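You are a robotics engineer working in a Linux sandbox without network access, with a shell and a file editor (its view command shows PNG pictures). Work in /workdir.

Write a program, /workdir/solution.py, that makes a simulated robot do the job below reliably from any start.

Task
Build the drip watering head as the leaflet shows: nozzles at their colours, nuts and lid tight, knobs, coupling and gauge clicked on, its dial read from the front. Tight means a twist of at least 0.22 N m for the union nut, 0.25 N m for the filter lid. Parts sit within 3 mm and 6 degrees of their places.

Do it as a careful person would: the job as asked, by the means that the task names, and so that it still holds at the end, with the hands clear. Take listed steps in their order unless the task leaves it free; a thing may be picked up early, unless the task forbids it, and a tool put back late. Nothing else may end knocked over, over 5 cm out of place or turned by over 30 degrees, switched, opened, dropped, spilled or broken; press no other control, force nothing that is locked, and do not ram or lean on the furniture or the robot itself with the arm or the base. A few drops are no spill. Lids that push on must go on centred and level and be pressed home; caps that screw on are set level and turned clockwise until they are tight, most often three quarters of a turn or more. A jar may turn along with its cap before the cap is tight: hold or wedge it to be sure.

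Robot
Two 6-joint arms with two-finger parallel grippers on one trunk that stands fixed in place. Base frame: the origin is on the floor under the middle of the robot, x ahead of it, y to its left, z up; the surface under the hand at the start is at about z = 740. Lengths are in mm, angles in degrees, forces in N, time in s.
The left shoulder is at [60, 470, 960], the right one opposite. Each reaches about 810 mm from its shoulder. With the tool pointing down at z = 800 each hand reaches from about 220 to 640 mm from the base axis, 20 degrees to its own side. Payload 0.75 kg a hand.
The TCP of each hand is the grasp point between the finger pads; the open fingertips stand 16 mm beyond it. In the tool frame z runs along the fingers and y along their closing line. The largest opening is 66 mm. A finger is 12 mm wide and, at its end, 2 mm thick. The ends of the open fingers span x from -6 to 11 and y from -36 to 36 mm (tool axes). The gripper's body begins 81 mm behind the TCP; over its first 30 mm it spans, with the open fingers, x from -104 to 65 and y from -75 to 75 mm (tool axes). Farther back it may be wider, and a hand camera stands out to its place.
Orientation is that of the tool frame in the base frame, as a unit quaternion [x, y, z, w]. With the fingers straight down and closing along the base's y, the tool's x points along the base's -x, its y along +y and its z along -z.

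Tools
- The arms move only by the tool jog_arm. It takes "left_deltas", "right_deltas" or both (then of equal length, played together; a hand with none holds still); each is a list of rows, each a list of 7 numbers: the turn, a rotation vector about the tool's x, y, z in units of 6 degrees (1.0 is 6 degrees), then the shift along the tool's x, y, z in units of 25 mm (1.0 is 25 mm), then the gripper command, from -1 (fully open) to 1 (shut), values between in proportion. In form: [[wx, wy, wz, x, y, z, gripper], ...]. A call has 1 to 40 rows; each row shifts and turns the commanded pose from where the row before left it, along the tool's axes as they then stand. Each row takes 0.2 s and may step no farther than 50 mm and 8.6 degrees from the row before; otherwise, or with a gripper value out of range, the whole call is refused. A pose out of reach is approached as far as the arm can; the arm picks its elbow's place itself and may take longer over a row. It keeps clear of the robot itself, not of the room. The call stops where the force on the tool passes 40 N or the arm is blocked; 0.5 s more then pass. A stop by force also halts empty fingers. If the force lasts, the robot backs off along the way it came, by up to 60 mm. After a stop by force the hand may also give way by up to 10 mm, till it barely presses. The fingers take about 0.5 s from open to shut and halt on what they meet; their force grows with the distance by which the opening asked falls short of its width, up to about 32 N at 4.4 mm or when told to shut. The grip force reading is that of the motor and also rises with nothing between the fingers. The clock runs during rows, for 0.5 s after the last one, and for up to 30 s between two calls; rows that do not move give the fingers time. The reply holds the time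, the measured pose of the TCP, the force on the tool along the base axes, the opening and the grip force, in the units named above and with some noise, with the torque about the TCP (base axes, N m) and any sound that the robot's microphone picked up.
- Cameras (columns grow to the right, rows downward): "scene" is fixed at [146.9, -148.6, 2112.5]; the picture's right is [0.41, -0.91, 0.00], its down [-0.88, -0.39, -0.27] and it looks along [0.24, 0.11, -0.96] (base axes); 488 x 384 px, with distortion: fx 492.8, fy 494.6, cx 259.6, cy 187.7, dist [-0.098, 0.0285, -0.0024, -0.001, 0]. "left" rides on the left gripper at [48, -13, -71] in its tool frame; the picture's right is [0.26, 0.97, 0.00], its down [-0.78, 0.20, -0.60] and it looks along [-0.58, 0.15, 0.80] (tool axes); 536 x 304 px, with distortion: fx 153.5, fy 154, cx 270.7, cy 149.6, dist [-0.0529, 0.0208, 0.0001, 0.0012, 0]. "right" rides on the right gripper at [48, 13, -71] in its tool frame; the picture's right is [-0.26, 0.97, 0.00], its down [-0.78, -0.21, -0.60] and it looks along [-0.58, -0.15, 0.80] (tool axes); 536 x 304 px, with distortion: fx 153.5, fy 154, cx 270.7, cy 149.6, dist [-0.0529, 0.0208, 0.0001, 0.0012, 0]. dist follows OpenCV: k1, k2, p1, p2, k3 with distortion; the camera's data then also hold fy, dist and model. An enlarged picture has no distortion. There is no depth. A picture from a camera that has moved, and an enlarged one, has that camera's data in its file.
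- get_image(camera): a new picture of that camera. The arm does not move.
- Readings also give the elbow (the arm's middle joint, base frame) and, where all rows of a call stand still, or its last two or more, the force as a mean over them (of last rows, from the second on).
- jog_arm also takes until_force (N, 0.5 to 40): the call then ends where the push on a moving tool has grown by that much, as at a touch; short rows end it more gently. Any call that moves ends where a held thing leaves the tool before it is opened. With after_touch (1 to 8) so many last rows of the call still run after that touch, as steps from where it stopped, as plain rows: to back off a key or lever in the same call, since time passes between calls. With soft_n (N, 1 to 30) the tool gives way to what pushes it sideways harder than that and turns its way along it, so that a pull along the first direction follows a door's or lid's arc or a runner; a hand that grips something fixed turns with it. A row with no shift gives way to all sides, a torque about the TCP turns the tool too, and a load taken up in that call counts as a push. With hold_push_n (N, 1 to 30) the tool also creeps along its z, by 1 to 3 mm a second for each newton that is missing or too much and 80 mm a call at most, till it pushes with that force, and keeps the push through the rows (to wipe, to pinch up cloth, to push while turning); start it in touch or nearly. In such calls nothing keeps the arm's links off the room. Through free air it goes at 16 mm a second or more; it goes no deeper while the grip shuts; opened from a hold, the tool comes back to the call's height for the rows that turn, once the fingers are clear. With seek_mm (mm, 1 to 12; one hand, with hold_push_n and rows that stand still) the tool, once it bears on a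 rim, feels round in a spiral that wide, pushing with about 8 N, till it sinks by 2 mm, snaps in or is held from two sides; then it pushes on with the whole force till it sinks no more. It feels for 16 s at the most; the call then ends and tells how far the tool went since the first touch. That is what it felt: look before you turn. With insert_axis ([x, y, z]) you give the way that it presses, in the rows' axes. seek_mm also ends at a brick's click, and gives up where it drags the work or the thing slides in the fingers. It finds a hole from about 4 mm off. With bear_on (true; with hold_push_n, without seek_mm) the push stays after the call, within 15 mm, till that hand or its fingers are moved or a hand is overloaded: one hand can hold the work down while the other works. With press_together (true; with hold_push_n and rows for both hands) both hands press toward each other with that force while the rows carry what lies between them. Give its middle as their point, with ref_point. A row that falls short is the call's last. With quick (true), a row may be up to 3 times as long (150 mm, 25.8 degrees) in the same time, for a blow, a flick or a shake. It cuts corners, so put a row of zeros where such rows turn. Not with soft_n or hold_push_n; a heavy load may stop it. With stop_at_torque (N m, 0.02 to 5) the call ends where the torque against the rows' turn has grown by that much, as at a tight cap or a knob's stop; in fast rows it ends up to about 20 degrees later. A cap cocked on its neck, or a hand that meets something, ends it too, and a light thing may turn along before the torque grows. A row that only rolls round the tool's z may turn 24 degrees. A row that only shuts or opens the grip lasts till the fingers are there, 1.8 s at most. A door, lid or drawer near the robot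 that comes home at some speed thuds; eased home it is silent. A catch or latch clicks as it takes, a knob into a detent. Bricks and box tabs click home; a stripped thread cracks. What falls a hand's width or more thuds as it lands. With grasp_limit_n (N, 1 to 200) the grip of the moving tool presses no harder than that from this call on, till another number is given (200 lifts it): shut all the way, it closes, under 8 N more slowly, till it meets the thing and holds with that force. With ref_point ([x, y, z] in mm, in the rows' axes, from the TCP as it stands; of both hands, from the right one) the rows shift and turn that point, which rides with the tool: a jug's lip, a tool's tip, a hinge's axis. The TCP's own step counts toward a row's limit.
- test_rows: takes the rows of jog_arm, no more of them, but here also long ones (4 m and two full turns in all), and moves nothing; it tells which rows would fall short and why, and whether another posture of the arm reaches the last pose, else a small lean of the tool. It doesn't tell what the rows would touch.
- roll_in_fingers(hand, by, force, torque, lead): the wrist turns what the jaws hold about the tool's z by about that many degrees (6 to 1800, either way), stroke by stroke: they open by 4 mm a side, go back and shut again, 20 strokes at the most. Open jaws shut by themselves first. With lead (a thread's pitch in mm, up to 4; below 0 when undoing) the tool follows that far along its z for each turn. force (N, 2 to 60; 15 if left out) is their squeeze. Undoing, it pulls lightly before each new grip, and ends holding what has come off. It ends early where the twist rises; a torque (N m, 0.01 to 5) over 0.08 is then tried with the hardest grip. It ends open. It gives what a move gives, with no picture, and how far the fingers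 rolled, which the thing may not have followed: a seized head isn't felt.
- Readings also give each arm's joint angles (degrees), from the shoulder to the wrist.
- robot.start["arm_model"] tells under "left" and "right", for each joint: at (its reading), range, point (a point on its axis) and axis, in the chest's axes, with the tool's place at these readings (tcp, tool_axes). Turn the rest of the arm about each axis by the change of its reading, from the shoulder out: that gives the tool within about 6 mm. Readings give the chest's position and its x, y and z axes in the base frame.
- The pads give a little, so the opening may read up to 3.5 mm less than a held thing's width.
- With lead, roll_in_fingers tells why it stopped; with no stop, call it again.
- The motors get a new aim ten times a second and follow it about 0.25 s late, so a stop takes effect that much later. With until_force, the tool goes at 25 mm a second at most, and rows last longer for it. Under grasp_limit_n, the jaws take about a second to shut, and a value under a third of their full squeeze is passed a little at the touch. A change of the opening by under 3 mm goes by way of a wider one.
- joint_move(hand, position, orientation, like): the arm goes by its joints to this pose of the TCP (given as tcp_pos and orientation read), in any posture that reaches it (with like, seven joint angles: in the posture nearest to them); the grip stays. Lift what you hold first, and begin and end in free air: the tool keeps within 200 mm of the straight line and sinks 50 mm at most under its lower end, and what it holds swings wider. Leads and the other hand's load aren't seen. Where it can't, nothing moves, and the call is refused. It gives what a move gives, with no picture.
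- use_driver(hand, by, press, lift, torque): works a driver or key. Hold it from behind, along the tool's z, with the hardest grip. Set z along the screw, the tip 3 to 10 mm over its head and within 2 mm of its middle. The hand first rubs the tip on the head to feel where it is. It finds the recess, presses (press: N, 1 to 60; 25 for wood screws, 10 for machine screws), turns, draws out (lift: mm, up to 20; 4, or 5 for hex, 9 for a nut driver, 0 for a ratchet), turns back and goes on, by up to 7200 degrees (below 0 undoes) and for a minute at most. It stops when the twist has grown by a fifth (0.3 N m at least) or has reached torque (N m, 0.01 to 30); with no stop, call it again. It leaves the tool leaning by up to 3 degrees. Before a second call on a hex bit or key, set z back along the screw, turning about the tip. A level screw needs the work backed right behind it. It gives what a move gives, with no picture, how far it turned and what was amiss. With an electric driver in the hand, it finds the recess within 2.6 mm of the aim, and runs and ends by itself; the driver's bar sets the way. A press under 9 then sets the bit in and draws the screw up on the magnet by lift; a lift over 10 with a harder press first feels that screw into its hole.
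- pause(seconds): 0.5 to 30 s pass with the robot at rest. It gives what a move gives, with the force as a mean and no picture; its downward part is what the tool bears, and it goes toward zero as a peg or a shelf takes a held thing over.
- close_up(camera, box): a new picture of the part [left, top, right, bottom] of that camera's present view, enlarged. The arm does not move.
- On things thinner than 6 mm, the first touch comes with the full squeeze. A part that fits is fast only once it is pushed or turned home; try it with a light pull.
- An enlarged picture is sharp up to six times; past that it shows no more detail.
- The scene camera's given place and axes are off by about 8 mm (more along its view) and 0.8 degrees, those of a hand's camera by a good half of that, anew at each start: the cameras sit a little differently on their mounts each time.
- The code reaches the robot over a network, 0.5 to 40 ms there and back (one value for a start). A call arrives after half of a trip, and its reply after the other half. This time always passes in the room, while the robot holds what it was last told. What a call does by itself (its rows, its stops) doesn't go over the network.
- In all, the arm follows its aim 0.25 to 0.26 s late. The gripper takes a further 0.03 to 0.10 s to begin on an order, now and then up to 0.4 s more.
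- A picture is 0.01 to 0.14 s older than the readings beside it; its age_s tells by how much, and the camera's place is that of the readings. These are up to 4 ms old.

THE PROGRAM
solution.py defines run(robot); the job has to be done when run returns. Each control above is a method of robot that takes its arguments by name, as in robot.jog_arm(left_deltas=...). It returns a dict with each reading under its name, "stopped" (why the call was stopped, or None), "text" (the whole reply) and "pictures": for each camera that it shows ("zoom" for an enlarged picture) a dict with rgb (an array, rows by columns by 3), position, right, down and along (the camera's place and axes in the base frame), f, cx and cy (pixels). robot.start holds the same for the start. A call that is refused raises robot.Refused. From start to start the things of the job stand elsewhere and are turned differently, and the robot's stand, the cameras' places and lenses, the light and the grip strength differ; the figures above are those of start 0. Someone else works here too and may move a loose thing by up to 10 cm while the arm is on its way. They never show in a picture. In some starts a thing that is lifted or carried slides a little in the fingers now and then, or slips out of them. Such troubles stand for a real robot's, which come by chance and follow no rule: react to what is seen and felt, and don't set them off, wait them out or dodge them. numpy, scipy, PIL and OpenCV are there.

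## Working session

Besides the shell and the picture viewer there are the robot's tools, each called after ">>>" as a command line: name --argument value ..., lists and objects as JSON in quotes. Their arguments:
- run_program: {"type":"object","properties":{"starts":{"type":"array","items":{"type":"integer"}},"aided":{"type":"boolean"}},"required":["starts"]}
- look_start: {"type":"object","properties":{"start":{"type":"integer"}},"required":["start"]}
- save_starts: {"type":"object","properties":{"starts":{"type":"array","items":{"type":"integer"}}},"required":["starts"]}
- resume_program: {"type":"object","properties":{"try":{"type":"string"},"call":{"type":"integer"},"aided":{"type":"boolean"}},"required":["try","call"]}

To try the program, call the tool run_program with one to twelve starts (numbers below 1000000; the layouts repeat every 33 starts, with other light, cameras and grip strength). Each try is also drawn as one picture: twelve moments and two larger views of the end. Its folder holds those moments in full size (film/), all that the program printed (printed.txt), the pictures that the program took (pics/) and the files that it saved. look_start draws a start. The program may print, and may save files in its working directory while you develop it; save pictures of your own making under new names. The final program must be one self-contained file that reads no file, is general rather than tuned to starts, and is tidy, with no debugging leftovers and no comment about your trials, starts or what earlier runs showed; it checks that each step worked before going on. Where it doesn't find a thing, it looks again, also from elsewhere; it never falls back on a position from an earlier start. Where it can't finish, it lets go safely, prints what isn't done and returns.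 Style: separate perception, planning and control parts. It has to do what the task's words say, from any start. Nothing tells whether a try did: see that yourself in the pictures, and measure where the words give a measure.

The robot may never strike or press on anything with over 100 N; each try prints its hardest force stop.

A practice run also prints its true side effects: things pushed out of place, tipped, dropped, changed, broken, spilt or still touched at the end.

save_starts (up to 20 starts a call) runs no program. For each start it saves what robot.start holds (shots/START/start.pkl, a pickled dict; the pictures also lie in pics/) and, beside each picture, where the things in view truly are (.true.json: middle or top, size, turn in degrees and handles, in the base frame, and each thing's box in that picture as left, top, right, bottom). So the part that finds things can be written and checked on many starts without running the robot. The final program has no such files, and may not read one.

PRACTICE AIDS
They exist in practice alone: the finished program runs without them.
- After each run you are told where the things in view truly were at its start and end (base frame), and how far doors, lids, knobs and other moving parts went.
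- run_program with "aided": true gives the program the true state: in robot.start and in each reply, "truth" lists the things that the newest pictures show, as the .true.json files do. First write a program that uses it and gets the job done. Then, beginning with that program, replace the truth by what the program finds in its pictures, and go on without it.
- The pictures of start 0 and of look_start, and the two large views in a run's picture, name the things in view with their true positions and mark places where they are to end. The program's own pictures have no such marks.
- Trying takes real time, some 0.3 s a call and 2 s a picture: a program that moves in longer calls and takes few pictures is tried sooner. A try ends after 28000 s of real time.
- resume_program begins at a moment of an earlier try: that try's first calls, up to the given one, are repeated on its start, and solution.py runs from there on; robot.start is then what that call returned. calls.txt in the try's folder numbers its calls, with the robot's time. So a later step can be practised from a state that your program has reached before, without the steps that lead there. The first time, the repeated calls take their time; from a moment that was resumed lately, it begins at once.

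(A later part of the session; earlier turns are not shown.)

>>> run_program --starts '[12,22,2,4,9,13,283,265,275,271,29,21]' --aided true

```text
start 12: the program ran to its end; ended at 389 s after 236 calls; force stops 0; side effects: none; picture: runs/042_start12/film.png
truly, at the start (base frame, mm): manifold plate middle [395.0, -32.0, 779.0], turned 179.0 degrees; rubber seal middle [440.0, 350.0, 757.0], turned -90.0 degrees; red nozzle middle [505.0, 280.0, 771.0], turned -90.0 degrees; rubber seal middle [440.0, 280.0, 757.0], turned -90.0 degrees; blue nozzle middle [505.0, 210.0, 771.0], turned -90.0 degrees; rubber seal middle [440.0, 210.0, 757.0], turned -90.0 degrees; yellow nozzle middle [505.0, 350.0, 771.0], turned -90.0 degrees; filter screen middle [469.0, -405.0, 772.0], turned 15.0 degrees; filter gasket middle [455.0, -310.0, 757.0], turned -90.0 degrees; union nut middle [575.0, 355.0, 756.0], turned -90.0 degrees; valve knob middle [643.0, 350.0, 758.0], turned -90.0 degrees; union nut middle [584.0, 292.0, 756.0], turned 121.0 degrees; valve knob middle [643.0, 280.0, 758.0], turned -90.0 degrees; union nut middle [567.0, 225.0, 756.0], turned -118.0 degrees; valve knob middle [643.0, 210.0, 758.0], turned -90.0 degrees; filter lid middle [545.0, -220.0, 763.0], turned -90.0 degrees
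truly, at the end (base frame, mm): manifold plate middle [353.0, 15.0, 779.0], turned 179.0 degrees; rubber seal middle [440.0, 350.0, 757.0], turned -90.0 degrees; red nozzle middle [505.0, 280.0, 771.0], turned -90.0 degrees; rubber seal middle [440.0, 280.0, 757.0], turned -90.0 degrees; blue nozzle middle [505.0, 210.0, 771.0], turned -90.0 degrees; rubber seal middle [440.0, 210.0, 757.0], turned -90.0 degrees; yellow nozzle middle [505.0, 350.0, 771.0], turned -90.0 degrees; filter screen middle [352.0, -51.0, 806.0], turned 59.0 degrees; filter gasket middle [351.0, -50.0, 804.0], turned -59.0 degrees; union nut middle [575.0, 355.0, 756.0], turned -90.0 degrees; valve knob middle [643.0, 350.0, 758.0], turned -90.0 degrees; union nut middle [584.0, 292.0, 756.0], turned 121.0 degrees; valve knob middle [643.0, 280.0, 758.0], turned -90.0 degrees; union nut middle [567.0, 225.0, 756.0], turned -118.0 degrees; valve knob middle [643.0, 210.0, 758.0], turned -90.0 degrees; hose coupling middle [544.0, -314.0, 774.0], turned -90.0 degrees

start 22: the program ran to its end; ended at 525 s after 330 calls; force stops 0; side effects: none; picture: runs/042_start22/film.png
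truly, at the start (base frame, mm): manifold plate middle [492.0, -47.0, 779.0], turned -168.0 degrees; rubber seal middle [440.0, 300.0, 757.0], turned -90.0 degrees; red nozzle middle [505.0, 230.0, 771.0], turned -90.0 degrees; rubber seal middle [440.0, 230.0, 757.0], turned -90.0 degrees; blue nozzle middle [505.0, 160.0, 771.0], turned -90.0 degrees; rubber seal middle [440.0, 160.0, 757.0], turned -90.0 degrees; yellow nozzle middle [505.0, 300.0, 771.0], turned -90.0 degrees; filter screen middle [327.0, -211.0, 764.0], turned -12.0 degrees; filter gasket middle [446.0, -348.0, 757.0], turned -89.0 degrees; union nut middle [575.0, 305.0, 756.0], turned -90.0 degrees; valve knob middle [643.0, 300.0, 758.0], turned -90.0 degrees; union nut middle [561.0, 239.0, 756.0], turned 44.0 degrees; valve knob middle [643.0, 230.0, 758.0], turned -90.0 degrees; union nut middle [575.0, 155.0, 756.0], turned -90.0 degrees; valve knob middle [643.0, 160.0, 758.0], turned -90.0 degrees; filter lid middle [534.0, -257.0, 763.0], turned -89.0 degrees
truly, at the end (base frame, mm): manifold plate middle [340.0, -39.0, 779.0], turned -166.0 degrees; rubber seal middle [440.0, 300.0, 757.0], turned -90.0 degrees; red nozzle middle [505.0, 230.0, 771.0], turned -90.0 degrees; rubber seal middle [440.0, 230.0, 757.0], turned -90.0 degrees; blue nozzle middle [505.0, 160.0, 771.0], turned -90.0 degrees; rubber seal middle [440.0, 160.0, 757.0], turned -90.0 degrees; yellow nozzle middle [505.0, 300.0, 771.0], turned -90.0 degrees; filter gasket middle [356.0, -103.0, 804.0], turned -60.0 degrees; union nut middle [575.0, 305.0, 756.0], turned -90.0 degrees; valve knob middle [643.0, 300.0, 758.0], turned -90.0 degrees; union nut middle [561.0, 239.0, 756.0], turned 44.0 degrees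; valve knob middle [643.0, 230.0, 758.0], turned -90.0 degrees; union nut middle [575.0, 155.0, 756.0], turned -90.0 degrees; valve knob middle [643.0, 160.0, 758.0], turned -90.0 degrees; filter lid middle [356.0, -103.0, 821.0], turned -126.0 degrees; hose coupling middle [536.0, -353.0, 774.0], turned -89.0 degrees

start 2: the program ran to its end; ended at 361 s after 232 calls; force stops 0; side effects: none; picture: runs/042_start2/film.png
truly, at the start (base frame, mm): manifold plate middle [541.0, 46.0, 779.0], turned -97.0 degrees; rubber seal middle [440.0, 400.0, 757.0], turned -90.0 degrees; red nozzle middle [505.0, 330.0, 771.0], turned -90.0 degrees; rubber seal middle [440.0, 330.0, 757.0], turned -90.0 degrees; blue nozzle middle [505.0, 260.0, 771.0], turned -90.0 degrees; rubber seal middle [440.0, 260.0, 757.0], turned -90.0 degrees; yellow nozzle middle [505.0, 400.0, 771.0], turned -90.0 degrees; filter screen middle [580.0, -333.0, 772.0], turned 160.0 degrees; filter gasket middle [449.0, -266.0, 757.0], turned -87.0 degrees; union nut middle [574.0, 422.0, 756.0], turned -45.0 degrees; valve knob middle [643.0, 400.0, 758.0], turned -90.0 degrees; union nut middle [571.0, 344.0, 756.0], turned -156.0 degrees; valve knob middle [643.0, 330.0, 758.0], turned -90.0 degrees; union nut middle [575.0, 255.0, 756.0], turned -90.0 degrees; valve knob middle [643.0, 260.0, 758.0], turned -90.0 degrees; filter lid middle [534.0, -171.0, 763.0], turned -87.0 degrees
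truly, at the end (base frame, mm): manifold plate middle [314.0, 39.0, 779.0], turned -95.0 degrees; rubber seal middle [440.0, 400.0, 757.0], turned -90.0 degrees; red nozzle middle [505.0, 330.0, 771.0], turned -90.0 degrees; rubber seal middle [440.0, 330.0, 757.0], turned -90.0 degrees; blue nozzle middle [505.0, 260.0, 771.0], turned -90.0 degrees; rubber seal middle [440.0, 260.0, 757.0], turned -90.0 degrees; yellow nozzle middle [505.0, 400.0, 771.0], turned -90.0 degrees; filter screen middle [380.0, 33.0, 806.0], turned -159.0 degrees; filter gasket middle [379.0, 33.0, 804.0], turned -93.0 degrees; union nut middle [574.0, 422.0, 756.0], turned -45.0 degrees; valve knob middle [643.0, 400.0, 758.0], turned -90.0 degrees; union nut middle [571.0, 344.0, 756.0], turned -156.0 degrees; valve knob middle [643.0, 330.0, 758.0], turned -90.0 degrees; union nut middle [575.0, 255.0, 756.0], turned -90.0 degrees; valve knob middle [643.0, 260.0, 758.0], turned -90.0 degrees; filter lid middle [534.0, -172.0, 763.0], turned -87.0 degrees

start 4: the program ran to its end; ended at 383 s after 246 calls; force stops 0; side effects: none; picture: runs/042_start4/film.png
truly, at the start (base frame, mm): manifold plate middle [532.0, -44.0, 779.0], turned -89.0 degrees; rubber seal middle [440.0, 300.0, 757.0], turned -90.0 degrees; red nozzle middle [505.0, 230.0, 771.0], turned -90.0 degrees; rubber seal middle [440.0, 230.0, 757.0], turned -90.0 degrees; blue nozzle middle [505.0, 160.0, 771.0], turned -90.0 degrees; rubber seal middle [440.0, 160.0, 757.0], turned -90.0 degrees; yellow nozzle middle [505.0, 300.0, 771.0], turned -90.0 degrees; filter screen middle [429.0, -425.0, 772.0], turned 55.0 degrees; filter gasket middle [423.0, -362.0, 757.0], turned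 -83.0 degrees; union nut middle [575.0, 305.0, 756.0], turned -90.0 degrees; valve knob middle [643.0, 300.0, 758.0], turned -90.0 degrees; union nut middle [576.0, 213.0, 756.0], turned -118.0 degrees; valve knob middle [643.0, 230.0, 758.0], turned -90.0 degrees; union nut middle [575.0, 155.0, 756.0], turned -90.0 degrees; valve knob middle [633.0, 179.0, 758.0], turned -162.0 degrees; filter lid middle [502.0, -262.0, 763.0], turned -83.0 degrees
truly, at the end (base frame, mm): manifold plate middle [315.0, -43.0, 779.0], turned -88.0 degrees; rubber seal middle [440.0, 300.0, 757.0], turned -90.0 degrees; red nozzle middle [505.0, 230.0, 771.0], turned -90.0 degrees; rubber seal middle [440.0, 230.0, 757.0], turned -90.0 degrees; blue nozzle middle [505.0, 160.0, 771.0], turned -90.0 degrees; rubber seal middle [440.0, 160.0, 757.0], turned -90.0 degrees; yellow nozzle middle [505.0, 300.0, 771.0], turned -90.0 degrees; filter screen middle [381.0, -40.0, 806.0], turned 102.0 degrees; filter gasket middle [380.0, -41.0, 804.0], turned -43.0 degrees; union nut middle [575.0, 305.0, 756.0], turned -90.0 degrees; valve knob middle [643.0, 300.0, 758.0], turned -90.0 degrees; union nut middle [576.0, 213.0, 756.0], turned -118.0 degrees; valve knob middle [643.0, 230.0, 758.0], turned -90.0 degrees; union nut middle [575.0, 155.0, 756.0], turned -90.0 degrees; valve knob middle [633.0, 179.0, 758.0], turned -162.0 degrees; filter lid middle [502.0, -263.0, 763.0], turned -83.0 degrees

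start 9: the program ran to its end; ended at 776 s after 605 calls; force stops 0; side effects: none; picture: runs/042_start9/film.png
truly, at the start (base frame, mm): manifold plate middle [533.0, -52.0, 779.0], turned -91.0 degrees; rubber seal middle [440.0, 300.0, 757.0], turned -90.0 degrees; red nozzle middle [505.0, 230.0, 771.0], turned -90.0 degrees; rubber seal middle [440.0, 230.0, 757.0], turned -90.0 degrees; blue nozzle middle [505.0, 160.0, 771.0], turned -90.0 degrees; rubber seal middle [440.0, 160.0, 757.0], turned -90.0 degrees; yellow nozzle middle [505.0, 300.0, 771.0], turned -90.0 degrees; filter screen middle [564.0, -212.0, 772.0], turned -23.0 degrees; filter gasket middle [448.0, -355.0, 757.0], turned -94.0 degrees; union nut middle [577.0, 289.0, 756.0], turned -28.0 degrees; valve knob middle [643.0, 300.0, 758.0], turned -90.0 degrees; union nut middle [575.0, 230.0, 756.0], turned -90.0 degrees; valve knob middle [643.0, 230.0, 758.0], turned -90.0 degrees; union nut middle [575.0, 155.0, 756.0], turned -90.0 degrees; valve knob middle [625.0, 171.0, 758.0], turned 31.0 degrees; filter lid middle [544.0, -271.0, 763.0], turned -94.0 degrees
truly, at the end (base frame, mm): manifold plate middle [318.0, -39.0, 779.0], turned -94.0 degrees; rubber seal middle [440.0, 300.0, 757.0], turned -90.0 degrees; red nozzle middle [505.0, 230.0, 771.0], turned -90.0 degrees; rubber seal middle [440.0, 230.0, 757.0], turned -90.0 degrees; blue nozzle middle [505.0, 160.0, 771.0], turned -90.0 degrees; rubber seal middle [440.0, 160.0, 757.0], turned -90.0 degrees; yellow nozzle middle [505.0, 300.0, 771.0], turned -90.0 degrees; filter screen middle [385.0, -44.0, 806.0], turned 4.0 degrees; filter gasket middle [390.0, -50.0, 815.0], turned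 -77.0 degrees; union nut middle [577.0, 289.0, 756.0], turned -28.0 degrees; valve knob middle [643.0, 300.0, 758.0], turned -90.0 degrees; union nut middle [575.0, 230.0, 756.0], turned -90.0 degrees; valve knob middle [643.0, 230.0, 758.0], turned -90.0 degrees; union nut middle [575.0, 155.0, 756.0], turned -90.0 degrees; valve knob middle [625.0, 171.0, 758.0], turned 31.0 degrees; filter lid middle [298.0, -240.0, 755.0], turned -16.0 degrees
Trouble: the filter lid does not go on
Trouble: the filter gasket is not seen in its place
Trouble: the filter lid does not go on

start 13: the program ran to its end; ended at 447 s after 281 calls; force stops 0; side effects: none; picture: runs/042_start13/film.png
truly, at the start (base frame, mm): manifold plate middle [545.0, 100.0, 779.0], turned -86.0 degrees; red nozzle middle [505.0, 380.0, 771.0], turned -90.0 degrees; rubber seal middle [440.0, 380.0, 757.0], turned -90.0 degrees; blue nozzle middle [505.0, 310.0, 771.0], turned -90.0 degrees; rubber seal middle [440.0, 310.0, 757.0], turned -90.0 degrees; yellow nozzle middle [505.0, 450.0, 771.0], turned -90.0 degrees; filter screen middle [652.0, -59.0, 772.0], turned -93.0 degrees; filter gasket middle [446.0, -212.0, 757.0], turned -90.0 degrees; union nut middle [575.0, 455.0, 756.0], turned -90.0 degrees; valve knob middle [643.0, 450.0, 758.0], turned -90.0 degrees; union nut middle [575.0, 380.0, 756.0], turned -90.0 degrees; valve knob middle [659.0, 393.0, 758.0], turned -12.0 degrees; union nut middle [575.0, 305.0, 756.0], turned -90.0 degrees; valve knob middle [662.0, 297.0, 758.0], turned -75.0 degrees; filter lid middle [536.0, -121.0, 763.0], turned -90.0 degrees; hose coupling middle [536.0, -216.0, 774.0], turned -90.0 degrees
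truly, at the end (base frame, mm): manifold plate middle [314.0, 78.0, 779.0], turned -84.0 degrees; rubber seal middle [440.0, 450.0, 757.0], turned -90.0 degrees; red nozzle middle [505.0, 380.0, 771.0], turned -90.0 degrees; rubber seal middle [440.0, 380.0, 757.0], turned -90.0 degrees; blue nozzle middle [505.0, 310.0, 771.0], turned -90.0 degrees; rubber seal middle [440.0, 310.0, 757.0], turned -90.0 degrees; yellow nozzle middle [505.0, 450.0, 771.0], turned -90.0 degrees; filter screen middle [378.0, 85.0, 806.0], turned -25.0 degrees; filter gasket middle [380.0, 85.0, 804.0], turned -102.0 degrees; union nut middle [575.0, 455.0, 756.0], turned -90.0 degrees; valve knob middle [643.0, 450.0, 758.0], turned -90.0 degrees; union nut middle [575.0, 380.0, 756.0], turned -90.0 degrees; valve knob middle [659.0, 393.0, 758.0], turned -12.0 degrees; union nut middle [575.0, 305.0, 756.0], turned -90.0 degrees; valve knob middle [662.0, 297.0, 758.0], turned -75.0 degrees; filter lid middle [537.0, -121.0, 763.0], turned -90.0 degrees
Trouble: the filter screen is not seen any more

start 283: the program ran to its end; ended at 333 s after 210 calls; force stops 0; side effects: none; picture: runs/042_start283/film.png
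truly, at the start (base frame, mm): manifold plate middle [406.0, -71.0, 779.0], turned -1.0 degrees; rubber seal middle [440.0, 300.0, 757.0], turned -90.0 degrees; red nozzle middle [505.0, 230.0, 771.0], turned -90.0 degrees; rubber seal middle [440.0, 230.0, 757.0], turned -90.0 degrees; blue nozzle middle [505.0, 160.0, 771.0], turned -90.0 degrees; rubber seal middle [440.0, 160.0, 757.0], turned -90.0 degrees; yellow nozzle middle [505.0, 300.0, 771.0], turned -90.0 degrees; filter screen middle [505.0, -212.0, 772.0], turned -86.0 degrees; filter gasket middle [455.0, -360.0, 757.0], turned -90.0 degrees; union nut middle [579.0, 287.0, 756.0], turned -61.0 degrees; valve knob middle [643.0, 300.0, 758.0], turned -90.0 degrees; union nut middle [557.0, 211.0, 756.0], turned -161.0 degrees; valve knob middle [657.0, 227.0, 758.0], turned -58.0 degrees; union nut middle [575.0, 155.0, 756.0], turned -90.0 degrees; valve knob middle [643.0, 160.0, 758.0], turned -90.0 degrees; filter lid middle [545.0, -270.0, 763.0], turned -90.0 degrees
truly, at the end (base frame, mm): manifold plate middle [334.0, -14.0, 779.0], turned 1.0 degrees; rubber seal middle [440.0, 300.0, 757.0], turned -90.0 degrees; red nozzle middle [505.0, 230.0, 771.0], turned -90.0 degrees; rubber seal middle [440.0, 230.0, 757.0], turned -90.0 degrees; blue nozzle middle [505.0, 160.0, 771.0], turned -90.0 degrees; rubber seal middle [440.0, 160.0, 757.0], turned -90.0 degrees; yellow nozzle middle [505.0, 300.0, 771.0], turned -90.0 degrees; filter screen middle [333.0, 53.0, 806.0], turned -55.0 degrees; filter gasket middle [334.0, 52.0, 804.0], turned -24.0 degrees; union nut middle [579.0, 287.0, 756.0], turned -61.0 degrees; valve knob middle [643.0, 300.0, 758.0], turned -90.0 degrees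; union nut middle [557.0, 211.0, 756.0], turned -161.0 degrees; valve knob middle [657.0, 227.0, 758.0], turned -58.0 degrees; union nut middle [575.0, 155.0, 756.0], turned -90.0 degrees; valve knob middle [643.0, 160.0, 758.0], turned -90.0 degrees; filter lid middle [545.0, -270.0, 763.0], turned -90.0 degrees
Trouble: stopped in row 6 (left hand): the held thing left the tool; the commanded pose is now the measured one

start 265: the program ran to its end; ended at 270 s after 172 calls; force stops 0; side effects: none; picture: runs/042_start265/film.png
truly, at the start (base frame, mm): manifold plate middle [435.0, 94.0, 779.0], turned 166.0 degrees; rubber seal middle [490.0, 450.0, 757.0], turned -90.0 degrees; red nozzle middle [555.0, 380.0, 771.0], turned -90.0 degrees; rubber seal middle [490.0, 380.0, 757.0], turned -90.0 degrees; blue nozzle middle [555.0, 310.0, 771.0], turned -90.0 degrees; rubber seal middle [490.0, 310.0, 757.0], turned -90.0 degrees; yellow nozzle middle [555.0, 450.0, 771.0], turned -90.0 degrees; filter screen middle [650.0, -81.0, 772.0], turned 143.0 degrees; filter gasket middle [495.0, -221.0, 757.0], turned -86.0 degrees; union nut middle [625.0, 455.0, 756.0], turned -90.0 degrees; valve knob middle [693.0, 450.0, 758.0], turned -90.0 degrees; union nut middle [643.0, 396.0, 756.0], turned -172.0 degrees; valve knob middle [693.0, 380.0, 758.0], turned -90.0 degrees; union nut middle [625.0, 305.0, 756.0], turned -90.0 degrees; valve knob middle [693.0, 310.0, 758.0], turned -90.0 degrees; filter lid middle [578.0, -125.0, 763.0], turned -86.0 degrees
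truly, at the end (base frame, mm): manifold plate middle [378.0, 98.0, 779.0], turned 175.0 degrees; rubber seal middle [490.0, 450.0, 757.0], turned -90.0 degrees; red nozzle middle [555.0, 380.0, 771.0], turned -90.0 degrees; rubber seal middle [490.0, 380.0, 757.0], turned -90.0 degrees; blue nozzle middle [555.0, 310.0, 771.0], turned -90.0 degrees; rubber seal middle [490.0, 310.0, 757.0], turned -90.0 degrees; yellow nozzle middle [555.0, 450.0, 771.0], turned -90.0 degrees; filter screen middle [373.0, 32.0, 806.0], turned 154.0 degrees; filter gasket middle [372.0, 33.0, 804.0], turned -36.0 degrees; union nut middle [625.0, 455.0, 756.0], turned -90.0 degrees; valve knob middle [693.0, 450.0, 758.0], turned -90.0 degrees; union nut middle [643.0, 396.0, 756.0], turned -172.0 degrees; valve knob middle [693.0, 380.0, 758.0], turned -90.0 degrees; union nut middle [625.0, 305.0, 756.0], turned -90.0 degrees; valve knob middle [693.0, 310.0, 758.0], turned -90.0 degrees; filter lid middle [578.0, -124.0, 763.0], turned -86.0 degrees
Trouble: stopped in row 7 (left hand): the arm was blocked; the commanded pose is now the measured one

start 275: the program ran to its end; ended at 300 s after 214 calls; force stops 0; side effects: none; picture: runs/042_start275/film.png
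truly, at the start (base frame, mm): manifold plate middle [394.0, 100.0, 779.0], turned -94.0 degrees; rubber seal middle [440.0, 455.0, 757.0], turned -91.0 degrees; red nozzle middle [504.0, 384.0, 771.0], turned -91.0 degrees; rubber seal middle [439.0, 385.0, 757.0], turned -91.0 degrees; blue nozzle middle [504.0, 314.0, 771.0], turned -91.0 degrees; rubber seal middle [439.0, 315.0, 757.0], turned -91.0 degrees; yellow nozzle middle [505.0, 454.0, 771.0], turned -91.0 degrees; filter screen middle [599.0, 183.0, 764.0], turned 169.0 degrees; filter gasket middle [430.0, -209.0, 757.0], turned -87.0 degrees; union nut middle [575.0, 459.0, 756.0], turned -91.0 degrees; valve knob middle [643.0, 453.0, 758.0], turned -91.0 degrees; union nut middle [574.0, 384.0, 756.0], turned -91.0 degrees; valve knob middle [650.0, 395.0, 758.0], turned -117.0 degrees; union nut middle [574.0, 309.0, 756.0], turned -91.0 degrees; valve knob middle [660.0, 308.0, 758.0], turned 141.0 degrees; filter lid middle [514.0, -114.0, 763.0], turned -87.0 degrees
truly, at the end (base frame, mm): manifold plate middle [394.0, 100.0, 779.0], turned -94.0 degrees; rubber seal middle [440.0, 455.0, 757.0], turned -91.0 degrees; red nozzle middle [504.0, 384.0, 771.0], turned -91.0 degrees; rubber seal middle [439.0, 385.0, 757.0], turned -91.0 degrees; blue nozzle middle [504.0, 314.0, 771.0], turned -91.0 degrees; rubber seal middle [439.0, 315.0, 757.0], turned -91.0 degrees; yellow nozzle middle [505.0, 454.0, 771.0], turned -91.0 degrees; filter screen middle [460.0, 95.0, 806.0], turned 150.0 degrees; filter gasket middle [459.0, 95.0, 804.0], turned -9.0 degrees; union nut middle [575.0, 459.0, 756.0], turned -91.0 degrees; valve knob middle [643.0, 453.0, 758.0], turned -91.0 degrees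; union nut middle [574.0, 384.0, 756.0], turned -91.0 degrees; valve knob middle [650.0, 395.0, 758.0], turned -117.0 degrees; union nut middle [574.0, 309.0, 756.0], turned -91.0 degrees; valve knob middle [660.0, 308.0, 758.0], turned 141.0 degrees; filter lid middle [514.0, -115.0, 763.0], turned -87.0 degrees

start 271: the program ran to its end; ended at 587 s after 378 calls; force stops 0; side effects: none; picture: runs/042_start271/film.png
truly, at the start (base frame, mm): manifold plate middle [510.0, 101.0, 779.0], turned -166.0 degrees; rubber seal middle [440.0, 450.0, 757.0], turned -90.0 degrees; red nozzle middle [505.0, 380.0, 771.0], turned -90.0 degrees; rubber seal middle [440.0, 380.0, 757.0], turned -90.0 degrees; blue nozzle middle [505.0, 310.0, 771.0], turned -90.0 degrees; rubber seal middle [440.0, 310.0, 757.0], turned -90.0 degrees; yellow nozzle middle [505.0, 450.0, 771.0], turned -90.0 degrees; filter screen middle [623.0, -86.0, 772.0], turned 14.0 degrees; filter gasket middle [448.0, -210.0, 757.0], turned -89.0 degrees; union nut middle [575.0, 455.0, 756.0], turned -90.0 degrees; valve knob middle [643.0, 450.0, 758.0], turned -90.0 degrees; union nut middle [575.0, 380.0, 756.0], turned -90.0 degrees; valve knob middle [662.0, 399.0, 758.0], turned -110.0 degrees; union nut middle [575.0, 305.0, 756.0], turned -90.0 degrees; valve knob middle [658.0, 317.0, 758.0], turned 35.0 degrees; filter lid middle [537.0, -119.0, 763.0], turned -89.0 degrees
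truly, at the end (base frame, mm): manifold plate middle [353.0, 70.0, 779.0], turned -161.0 degrees; rubber seal middle [440.0, 450.0, 757.0], turned -90.0 degrees; red nozzle middle [505.0, 380.0, 771.0], turned -90.0 degrees; rubber seal middle [440.0, 380.0, 757.0], turned -90.0 degrees; blue nozzle middle [505.0, 310.0, 771.0], turned -90.0 degrees; rubber seal middle [440.0, 310.0, 757.0], turned -90.0 degrees; yellow nozzle middle [505.0, 450.0, 771.0], turned -90.0 degrees; filter gasket middle [375.0, 8.0, 804.0], turned -99.0 degrees; union nut middle [575.0, 455.0, 756.0], turned -90.0 degrees; valve knob middle [643.0, 450.0, 758.0], turned -90.0 degrees; union nut middle [575.0, 380.0, 756.0], turned -90.0 degrees; valve knob middle [662.0, 399.0, 758.0], turned -110.0 degrees; union nut middle [575.0, 305.0, 756.0], turned -90.0 degrees; valve knob middle [658.0, 317.0, 758.0], turned 35.0 degrees; filter lid middle [374.0, 7.0, 821.0], turned -62.0 degrees; hose coupling middle [538.0, -215.0, 774.0], turned -89.0 degrees

start 29: the program ran to its end; ended at 308 s after 201 calls; force stops 0; side effects: none; picture: runs/042_start29/film.png
truly, at the start (base frame, mm): manifold plate middle [400.0, -3.0, 779.0], turned -83.0 degrees; rubber seal middle [490.0, 350.0, 757.0], turned -90.0 degrees; red nozzle middle [555.0, 280.0, 771.0], turned -90.0 degrees; rubber seal middle [490.0, 280.0, 757.0], turned -90.0 degrees; blue nozzle middle [555.0, 210.0, 771.0], turned -90.0 degrees; rubber seal middle [490.0, 210.0, 757.0], turned -90.0 degrees; yellow nozzle middle [555.0, 350.0, 771.0], turned -90.0 degrees; filter screen middle [586.0, 37.0, 764.0], turned 50.0 degrees; filter gasket middle [505.0, -310.0, 757.0], turned -90.0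 degrees; union nut middle [625.0, 355.0, 756.0], turned -90.0 degrees; valve knob middle [686.0, 369.0, 758.0], turned 11.0 degrees; union nut middle [625.0, 280.0, 756.0], turned -90.0 degrees; valve knob middle [704.0, 270.0, 758.0], turned 34.0 degrees; union nut middle [624.0, 222.0, 756.0], turned 78.0 degrees; valve knob middle [693.0, 210.0, 758.0], turned -90.0 degrees; filter lid middle [595.0, -220.0, 763.0], turned -90.0 degrees
truly, at the end (base frame, mm): manifold plate middle [333.0, 17.0, 779.0], turned -85.0 degrees; rubber seal middle [490.0, 350.0, 757.0], turned -90.0 degrees; red nozzle middle [555.0, 280.0, 771.0], turned -90.0 degrees; rubber seal middle [490.0, 280.0, 757.0], turned -90.0 degrees; blue nozzle middle [555.0, 210.0, 771.0], turned -90.0 degrees; rubber seal middle [490.0, 210.0, 757.0], turned -90.0 degrees; yellow nozzle middle [555.0, 350.0, 771.0], turned -90.0 degrees; filter screen middle [400.0, 22.0, 806.0], turned 41.0 degrees; filter gasket middle [399.0, 24.0, 804.0], turned -57.0 degrees; union nut middle [625.0, 355.0, 756.0], turned -90.0 degrees; valve knob middle [686.0, 369.0, 758.0], turned 11.0 degrees; union nut middle [625.0, 280.0, 756.0], turned -90.0 degrees; valve knob middle [704.0, 270.0, 758.0], turned 34.0 degrees; union nut middle [624.0, 222.0, 756.0], turned 78.0 degrees; valve knob middle [693.0, 210.0, 758.0], turned -90.0 degrees; filter lid middle [595.0, -220.0, 763.0], turned -90.0 degrees

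start 21: the program ran to its end; ended at 332 s after 207 calls; force stops 0; side effects: none; picture: runs/042_start21/film.png
truly, at the start (base frame, mm): manifold plate middle [541.0, 49.0, 779.0], turned -87.0 degrees; rubber seal middle [440.0, 400.0, 757.0], turned -90.0 degrees; red nozzle middle [505.0, 330.0, 771.0], turned -90.0 degrees; rubber seal middle [440.0, 330.0, 757.0], turned -90.0 degrees; blue nozzle middle [505.0, 260.0, 771.0], turned -90.0 degrees; rubber seal middle [440.0, 260.0, 757.0], turned -90.0 degrees; yellow nozzle middle [505.0, 400.0, 771.0], turned -90.0 degrees; filter screen middle [389.0, -123.0, 772.0], turned -177.0 degrees; filter gasket middle [435.0, -253.0, 757.0], turned -90.0 degrees; union nut middle [584.0, 396.0, 756.0], turned 72.0 degrees; valve knob middle [643.0, 400.0, 758.0], turned -90.0 degrees; union nut middle [575.0, 330.0, 756.0], turned -90.0 degrees; valve knob middle [659.0, 321.0, 758.0], turned 121.0 degrees; union nut middle [588.0, 240.0, 756.0], turned 17.0 degrees; valve knob middle [643.0, 260.0, 758.0], turned -90.0 degrees; filter lid middle [526.0, -164.0, 763.0], turned -90.0 degrees
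truly, at the end (base frame, mm): manifold plate middle [312.0, 36.0, 779.0], turned -85.0 degrees; rubber seal middle [440.0, 400.0, 757.0], turned -90.0 degrees; red nozzle middle [505.0, 330.0, 771.0], turned -90.0 degrees; rubber seal middle [440.0, 330.0, 757.0], turned -90.0 degrees; blue nozzle middle [505.0, 260.0, 771.0], turned -90.0 degrees; rubber seal middle [440.0, 260.0, 757.0], turned -90.0 degrees; yellow nozzle middle [505.0, 400.0, 771.0], turned -90.0 degrees; filter screen middle [379.0, 41.0, 806.0], turned -156.0 degrees; filter gasket middle [377.0, 43.0, 804.0], turned -85.0 degrees; union nut middle [584.0, 396.0, 756.0], turned 72.0 degrees; valve knob middle [643.0, 400.0, 758.0], turned -90.0 degrees; union nut middle [575.0, 330.0, 756.0], turned -90.0 degrees; valve knob middle [659.0, 321.0, 758.0], turned 121.0 degrees; union nut middle [588.0, 240.0, 756.0], turned 17.0 degrees; valve knob middle [643.0, 260.0, 758.0], turned -90.0 degrees; filter lid middle [526.0, -164.0, 763.0], turned -90.0 degrees
```

```bash
cd /workdir; ls runs | tail -15; for s in 12 22 2 4 9 13 283 265 275 271 29 21; do echo "=== $s"; sed -n '/OFFSET/,$p' runs/042_start$s/log.txt | grep 'OFFSET\|RESULT\|TRUTH\|PRINT\|SEATED\|pressed\|PRESS' | cut -c1-200; done
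```

```text
041_start4
041_start5
041_start9
042_start12
042_start13
042_start2
042_start21
042_start22
042_start265
042_start271
042_start275
042_start283
042_start29
042_start4
042_start9
=== 12
 336.9 OFFSET 2.5890571740887296
 384.9   SEATED True True 1.00 76 [-1.   1.   0.6  1.5  0.5]  v82
 384.9 RESULT 0 True True [('filter screen', [352.0, -51.0, 806.0], 59.0, 0), ('filter gasket', [351.0, -50.0, 804.0], -59.0, 0)]
=== 22
 291.2 OFFSET 2.3461080835222448
 336.2   SEATED True False 1.00 88 [-0.3 -0.3 10.2  6.  25.1]  v58
 336.2 TRUTH before [('filter gasket', [355.0, -104.0, 814.0], -58.0, 20)]
 336.2  PRESS [0.44 0.9  0.  ]
 355.9  pressed False 63.8(2.0,4.5)F0/3 61.9(2.5,4.8)F0/8 61.9(2.4,4.8)F0/10 61.9(2.1,4.6)F0/9 60.8(-2.1,-3.8)F0/11 64.8(-2.0,-4.2)F0/14 70.4(-2.0,-3.8)F0/10 71.1(0.1,1.3)F0/15
 355.9 TRUTH after [('filter gasket', [355.0, -103.0, 814.0], -58.0, 17)]
 355.9   SEATED True False 1.00 135 [ -0.3   0.2  10.2   7.9 -14.5]  v61
 355.9 TRUTH before [('filter gasket', [355.0, -103.0, 814.0], -58.0, 17)]
 355.9  PRESS [0.8 0.6 0. ]
 377.6  pressed False 62.6(5.0,2.4)F0/4 62.1(4.6,2.4)F0/12 61.0(3.3,1.7)F0/3 60.6(-3.7,-2.8)F0/13 64.6(-3.9,-2.8)F0/7 69.3(-3.5,-2.5)F0/9 70.6(1.4,1.2)F0/14
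 377.6 TRUTH after [('filter gasket', [355.0, -103.0, 814.0], -58.0, 17)]
 377.6   SEATED True False 1.00 106 [ -0.    0.    9.8  11.7 -10.9]  v64
 377.6 RESULT 0 True False [('filter screen', [356.0, -102.0, 806.0], -12.0, 0), ('filter gasket', [355.0, -103.0, 814.0], -58.0, 17)]
 419.3   SEATED True True 0.87 108 [-0.7  0.2 -0.7  0.8  0.5]  v73
 515.1   SEATED True True 0.91 103 [-0.1 -0.  -0.1 -0.8  0.2]  v77
 515.1 RESULT lid True [('filter gasket', [356.0, -103.0, 804.0], -60.0, 0), ('filter lid', [356.0, -103.0, 821.0], -126.0, 0)]
=== 2
 281.0 OFFSET 4.140183168710471
 336.9   SEATED False False 0.93 146 [ 2.1 -2.4 12.2 29.2 -7.1]  v57
 340.0   SEATED True False 0.93 152 [ 2.1 -2.3 11.9 25.1  4.1]  v59
 340.0 TRUTH before [('filter gasket', [383.0, 30.0, 815.0], -96.0, 23)]
 340.0  PRESS [0.49 0.87 0.  ]
 356.0  pressed False 63.7(1.7,2.5)F0/4 59.5(2.2,2.4)F0/9 60.0(-0.7,-2.9)F0/4 63.6(-1.2,-6.5)F0/8 70.5(-2.4,-5.8)F0/6 70.2(1.0,0.9)F0/0
 356.0 TRUTH after [('filter gasket', [379.0, 33.0, 804.0], -93.0, 0)]
 356.0   SEATED True True 0.97 79 [-1.3  0.9  0.6  0.9  0.4]  v62
 356.0 RESULT 0 True True [('filter screen', [380.0, 33.0, 806.0], -159.0, 0), ('filter gasket', [379.0, 33.0, 804.0], -93.0, 0)]
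=== 4
 281.2 OFFSET 3.1328173556438514
 336.4   SEATED True False 1.00 80 [  0.   -0.3   9.7 -17.4  12. ]  v58
 336.4 TRUTH before [('filter gasket', [380.0, -40.0, 814.0], -43.0, 17)]
 336.4  PRESS [-0.87 -0.49  0.  ]
 352.2  pressed False 63.0(-3.5,-1.9)F0/5 62.2(-3.5,-2.2)F0/1 61.4(-3.5,-2.1)F0/9 61.8(3.3,2.4)F0/19 66.0(3.6,2.0)F0/10 71.4(3.3,2.5)F0/9 69.3(0.9,-0.9)F0/15
 352.2 TRUTH after [('filter gasket', [381.0, -41.0, 812.0], -45.0, 11)]
 352.2   SEATED True False 1.00 71 [-0.6 -0.5  8.4 -5.8  9.5]  v61
 352.2 TRUTH before [('filter gasket', [381.0, -41.0, 812.0], -45.0, 11)]
 352.2  PRESS [-0.5   0.87  0.  ]
 378.2  pressed False 63.3(-1.9,3.5)F0/4 61.0(-1.5,3.3)F0/4 61.2(3.0,-3.2)F0/10 65.4(2.9,-5.0)F0/13 73.6(4.2,-3.7)F0/18 71.7(-0.1,0.3)F0/10
 378.2 TRUTH after [('filter gasket', [380.0, -41.0, 804.0], -43.0, 0)]
 378.2   SEATED True True 0.99 84 [-0.9 -0.4  1.3 -0.2  1.6]  v64
 378.2 RESULT 0 True True [('filter screen', [381.0, -40.0, 806.0], 102.0, 0), ('filter gasket', [380.0, -41.0, 804.0], -43.0, 0)]
=== 9
 278.1 OFFSET 4.042160110855878
 329.4   SEATED False False 0.98 125 [ 2.4 -0.2 13.  28.8 11.7]  v56
 331.4   SEATED False False 0.92 133 [ 2.3  0.1 13.1 28.6 12.1]  v58
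 334.2   SEATED True False 0.96 151 [ 2.8  0.1 12.4 18.2 19.3]  v60
 334.2 TRUTH before [('filter gasket', [388.0, -43.0, 815.0], -53.0, 24)]
 334.2  PRESS [-0.09  1.    0.  ]
 352.6  pressed False 67.5(0.3,3.2)F0/5 66.9(-0.6,3.5)F0/4 64.2(-0.9,4.4)F0/4 63.8(-0.7,4.3)F0/4 66.8(3.1,-2.9)F0/19 67.8(4.1,-5.1)F0/14 68.4(5.4,-5.8)F0/6 72.3(2.1,0.0)F0/15
 352.6 TRUTH after [('filter gasket', [386.0, -44.0, 815.0], -54.0, 23)]
 352.6   SEATED True False 0.99 124 [ 0.5 -0.3 11.7 11.1 20.2]  v63
 352.6 TRUTH before [('filter gasket', [386.0, -44.0, 815.0], -54.0, 23)]
 352.6  PRESS [0.07 1.   0.  ]
 370.5  pressed False 62.7(0.8,4.8)F0/4 63.2(0.1,4.8)F0/9 62.7(-0.5,5.2)F0/10 62.7(-0.6,5.1)F0/14 62.1(-0.9,-4.5)F0/19 65.7(2.2,-5.6)F0/8 70.8(1.0,-6.1)F0/6 70.4(0.2,0.6)F0/14
 370.5 TRUTH after [('filter gasket', [386.0, -44.0, 815.0], -55.0, 23)]
 370.5   SEATED True False 1.00 129 [ 0.4 -0.5 12.  19.5 15.6]  v66
 370.5 RESULT 0 True False [('filter screen', [385.0, -44.0, 806.0], 3.0, 0), ('filter gasket', [386.0, -44.0, 815.0], -55.0, 23)]
 529.4 PRINT Trouble: the filter lid does not go on
 562.9   SEATED True True 0.93 85 [ 2.3 -0.2  2.3  1.  -2.8]  v96
 564.2   SEATED False False 0.74 176 [ 5.5 -9.4 18.   3.9  4.3]  v98
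 567.0   SEATED False False 0.79 175 [ 6.  -9.4 16.8  5.7  3.4]  v100
 571.0   SEATED False False 0.81 168 [ 5.7 -9.2 16.9  0.8  6.2]  v102
 571.0 PRINT Trouble: the filter gasket is not seen in its place
 737.4 PRINT Trouble: the filter lid does not go on
 771.9   SEATED True True 0.92 85 [ 2.1 -0.1  1.6  1.6 -1.7]  v135
 771.9 RESULT lid False [('filter gasket', [390.0, -50.0, 815.0], -77.0, 28), ('filter lid', [298.0, -240.0, 755.0], -16.0, 0)]
=== 13
 364.6 OFFSET 2.4747417696365637
 417.8   SEATED True False 0.96 163 [-0.2  0.3 10.4 12.  -8.9]  v73
 417.8 TRUTH before [('filter gasket', [379.0, 84.0, 814.0], -99.0, 15)]
 417.8  PRESS [ 0.74 -0.67  0.  ]
 443.6  pressed False 64.6(3.4,-2.4)F0/4 64.3(3.4,-2.4)F0/7 60.7(2.9,-3.4)F0/5 62.4(-3.1,2.9)F0/12 67.6(-4.5,4.5)F0/11 72.0(-5.4,4.0)F0/7 70.6(0.3,-3.0)F0/12
 443.6 TRUTH after [('filter gasket', [380.0, 85.0, 804.0], -102.0, 0)]
 443.6   SEATED True True 0.95 79 [0.1 0.6 1.1 0.3 0.3]  v76
 443.6 RESULT 0 True True [('filter screen', [378.0, 85.0, 806.0], -25.0, 0), ('filter gasket', [380.0, 85.0, 804.0], -102.0, 0)]
=== 283
 271.1 OFFSET 2.189601414748155
 328.0   SEATED True True 0.97 71 [ 0.6 -0.4  0.6 -0.4  0.2]  v57
 328.0 RESULT 0 True True [('filter screen', [333.0, 53.0, 806.0], -55.0, 0), ('filter gasket', [334.0, 52.0, 804.0], -24.0, 0)]
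=== 265
 224.4 OFFSET 2.900317639163413
 265.5   SEATED True True 0.99 75 [-1.   1.3  1.   1.6 -1.4]  v53
 265.5 RESULT 0 True True [('filter screen', [373.0, 32.0, 806.0], 154.0, 0), ('filter gasket', [372.0, 33.0, 804.0], -36.0, 0)]
=== 275
 159.7 OFFSET 2.149962454809335
 255.8   SEATED True False 0.97 119 [ -0.3   0.2  10.4 -23.   -7.2]  v52
 255.8 TRUTH before [('filter gasket', [460.0, 97.0, 814.0], -14.0, 20)]
 255.8  PRESS [-0.71  0.7   0.  ]
 276.9  pressed False 65.7(-2.9,3.0)F0/5 64.1(-3.0,4.0)F0/4 62.5(-2.9,3.7)F0/4 61.4(-3.1,3.1)F0/8 62.4(3.8,-2.3)F0/4 69.9(5.7,-2.0)F0/9 70.4(4.2,-4.2)F0/6 70.6(-1.1,0.5)F0/3
 276.9 TRUTH after [('filter gasket', [460.0, 96.0, 814.0], -13.0, 19)]
 276.9   SEATED True False 0.97 105 [-0.3  0.1 10.   0.9 19.7]  v55
 276.9 TRUTH before [('filter gasket', [460.0, 96.0, 814.0], -13.0, 19)]
 276.9  PRESS [-0.71  0.7   0.  ]
 296.2  pressed False 64.5(-3.0,2.7)F0/5 60.8(-2.3,2.6)F0/6 61.1(3.9,-2.8)F0/7 65.6(3.4,-4.8)F0/8 71.3(4.5,-4.6)F0/7 72.4(0.1,0.4)F0/2
 296.2 TRUTH after [('filter gasket', [459.0, 95.0, 804.0], -9.0, 0)]
 296.2   SEATED True True 1.00 83 [-1.1 -0.6  0.9  0.9  1.1]  v58
 296.2 RESULT 0 True True [('filter screen', [460.0, 95.0, 806.0], 150.0, 0), ('filter gasket', [459.0, 95.0, 804.0], -9.0, 0)]
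=== 271
 301.6 OFFSET 3.3981141412687403
 353.0   SEATED True False 0.96 85 [ -0.9   0.   10.3   5.3 -22.3]  v63
 353.0 TRUTH before [('filter gasket', [373.0, 7.0, 815.0], -115.0, 23)]
 353.0  PRESS [ 0.88 -0.47  0.  ]
 376.0  pressed False 65.1(2.3,-1.5)F0/5 60.5(2.2,-1.6)F0/5 60.2(-3.4,2.8)F0/4 64.4(-3.2,1.3)F0/7 70.7(-6.0,2.8)F0/7 72.9(-0.3,0.4)F0/20
 376.0 TRUTH after [('filter gasket', [373.0, 7.0, 815.0], -115.0, 23)]
 376.0   SEATED True False 0.92 133 [ -0.8   0.2  11.7  15.6 -20.2]  v66
 376.0 TRUTH before [('filter gasket', [373.0, 7.0, 815.0], -115.0, 23)]
 376.0  PRESS [ 0.89 -0.46  0.  ]
 392.6  pressed False 63.8(2.6,-2.5)F0/6 60.0(2.7,-2.9)F0/9 58.1(-4.5,0.7)F0/19 69.8(-6.7,4.4)F0/19 69.7(-6.0,0.9)F0/3 72.1(-0.4,-0.4)F0/21
 392.6 TRUTH after [('filter gasket', [373.0, 7.0, 815.0], -115.0, 23)]
 392.6   SEATED True False 0.93 128 [ -0.9   0.1  11.9   5.9 -22.7]  v69
 392.6 RESULT 0 True False [('filter screen', [374.0, 8.0, 806.0], 64.0, 0), ('filter gasket', [373.0, 7.0, 815.0], -115.0, 23)]
 477.5   SEATED True True 0.92 102 [-1.  -0.2 -0.5 -0.2 -0. ]  v84
 580.6   SEATED True True 0.88 103 [-0.5  0.5 -1.1  1.2  0.3]  v88
 580.6 RESULT lid True [('filter gasket', [375.0, 8.0, 804.0], -99.0, 0), ('filter lid', [374.0, 7.0, 821.0], -62.0, 0)]
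=== 29
 214.4 OFFSET 3.084490410061725
 277.2   SEATED True False 0.86 134 [-0.8 -2.6 13.2 22.7 -2.6]  v49
 277.2 TRUTH before [('filter gasket', [399.0, 20.0, 816.0], -54.0, 25)]
 277.2  PRESS [ 0.98 -0.2   0.  ]
 303.6  pressed False 63.5(3.5,0.3)F0/3 62.2(4.0,-0.4)F0/8 62.1(3.6,-0.6)F0/2 62.2(4.4,-0.7)F0/1 60.9(-4.4,0.3)F0/18 66.7(-4.7,0.0)F0/12 72.0(-5.1,0.3)F0/15 70.4(-0.2,0.3)F0/14
 303.6 TRUTH after [('filter gasket', [399.0, 24.0, 804.0], -57.0, 0)]
 303.6   SEATED True True 0.94 72 [-0.1  1.1  0.5  0.1 -0.1]  v52
 303.6 RESULT 0 True True [('filter screen', [400.0, 22.0, 806.0], 41.0, 0), ('filter gasket', [399.0, 24.0, 804.0], -57.0, 0)]
=== 21
 276.3 OFFSET 3.270766345941677
 327.2   SEATED True True 1.00 83 [-1.4  0.4  1.7 -0.4  1.1]  v58
 327.2 RESULT 0 True True [('filter screen', [379.0, 41.0, 806.0], -156.0, 0), ('filter gasket', [377.0, 43.0, 804.0], -85.0, 0)]
```

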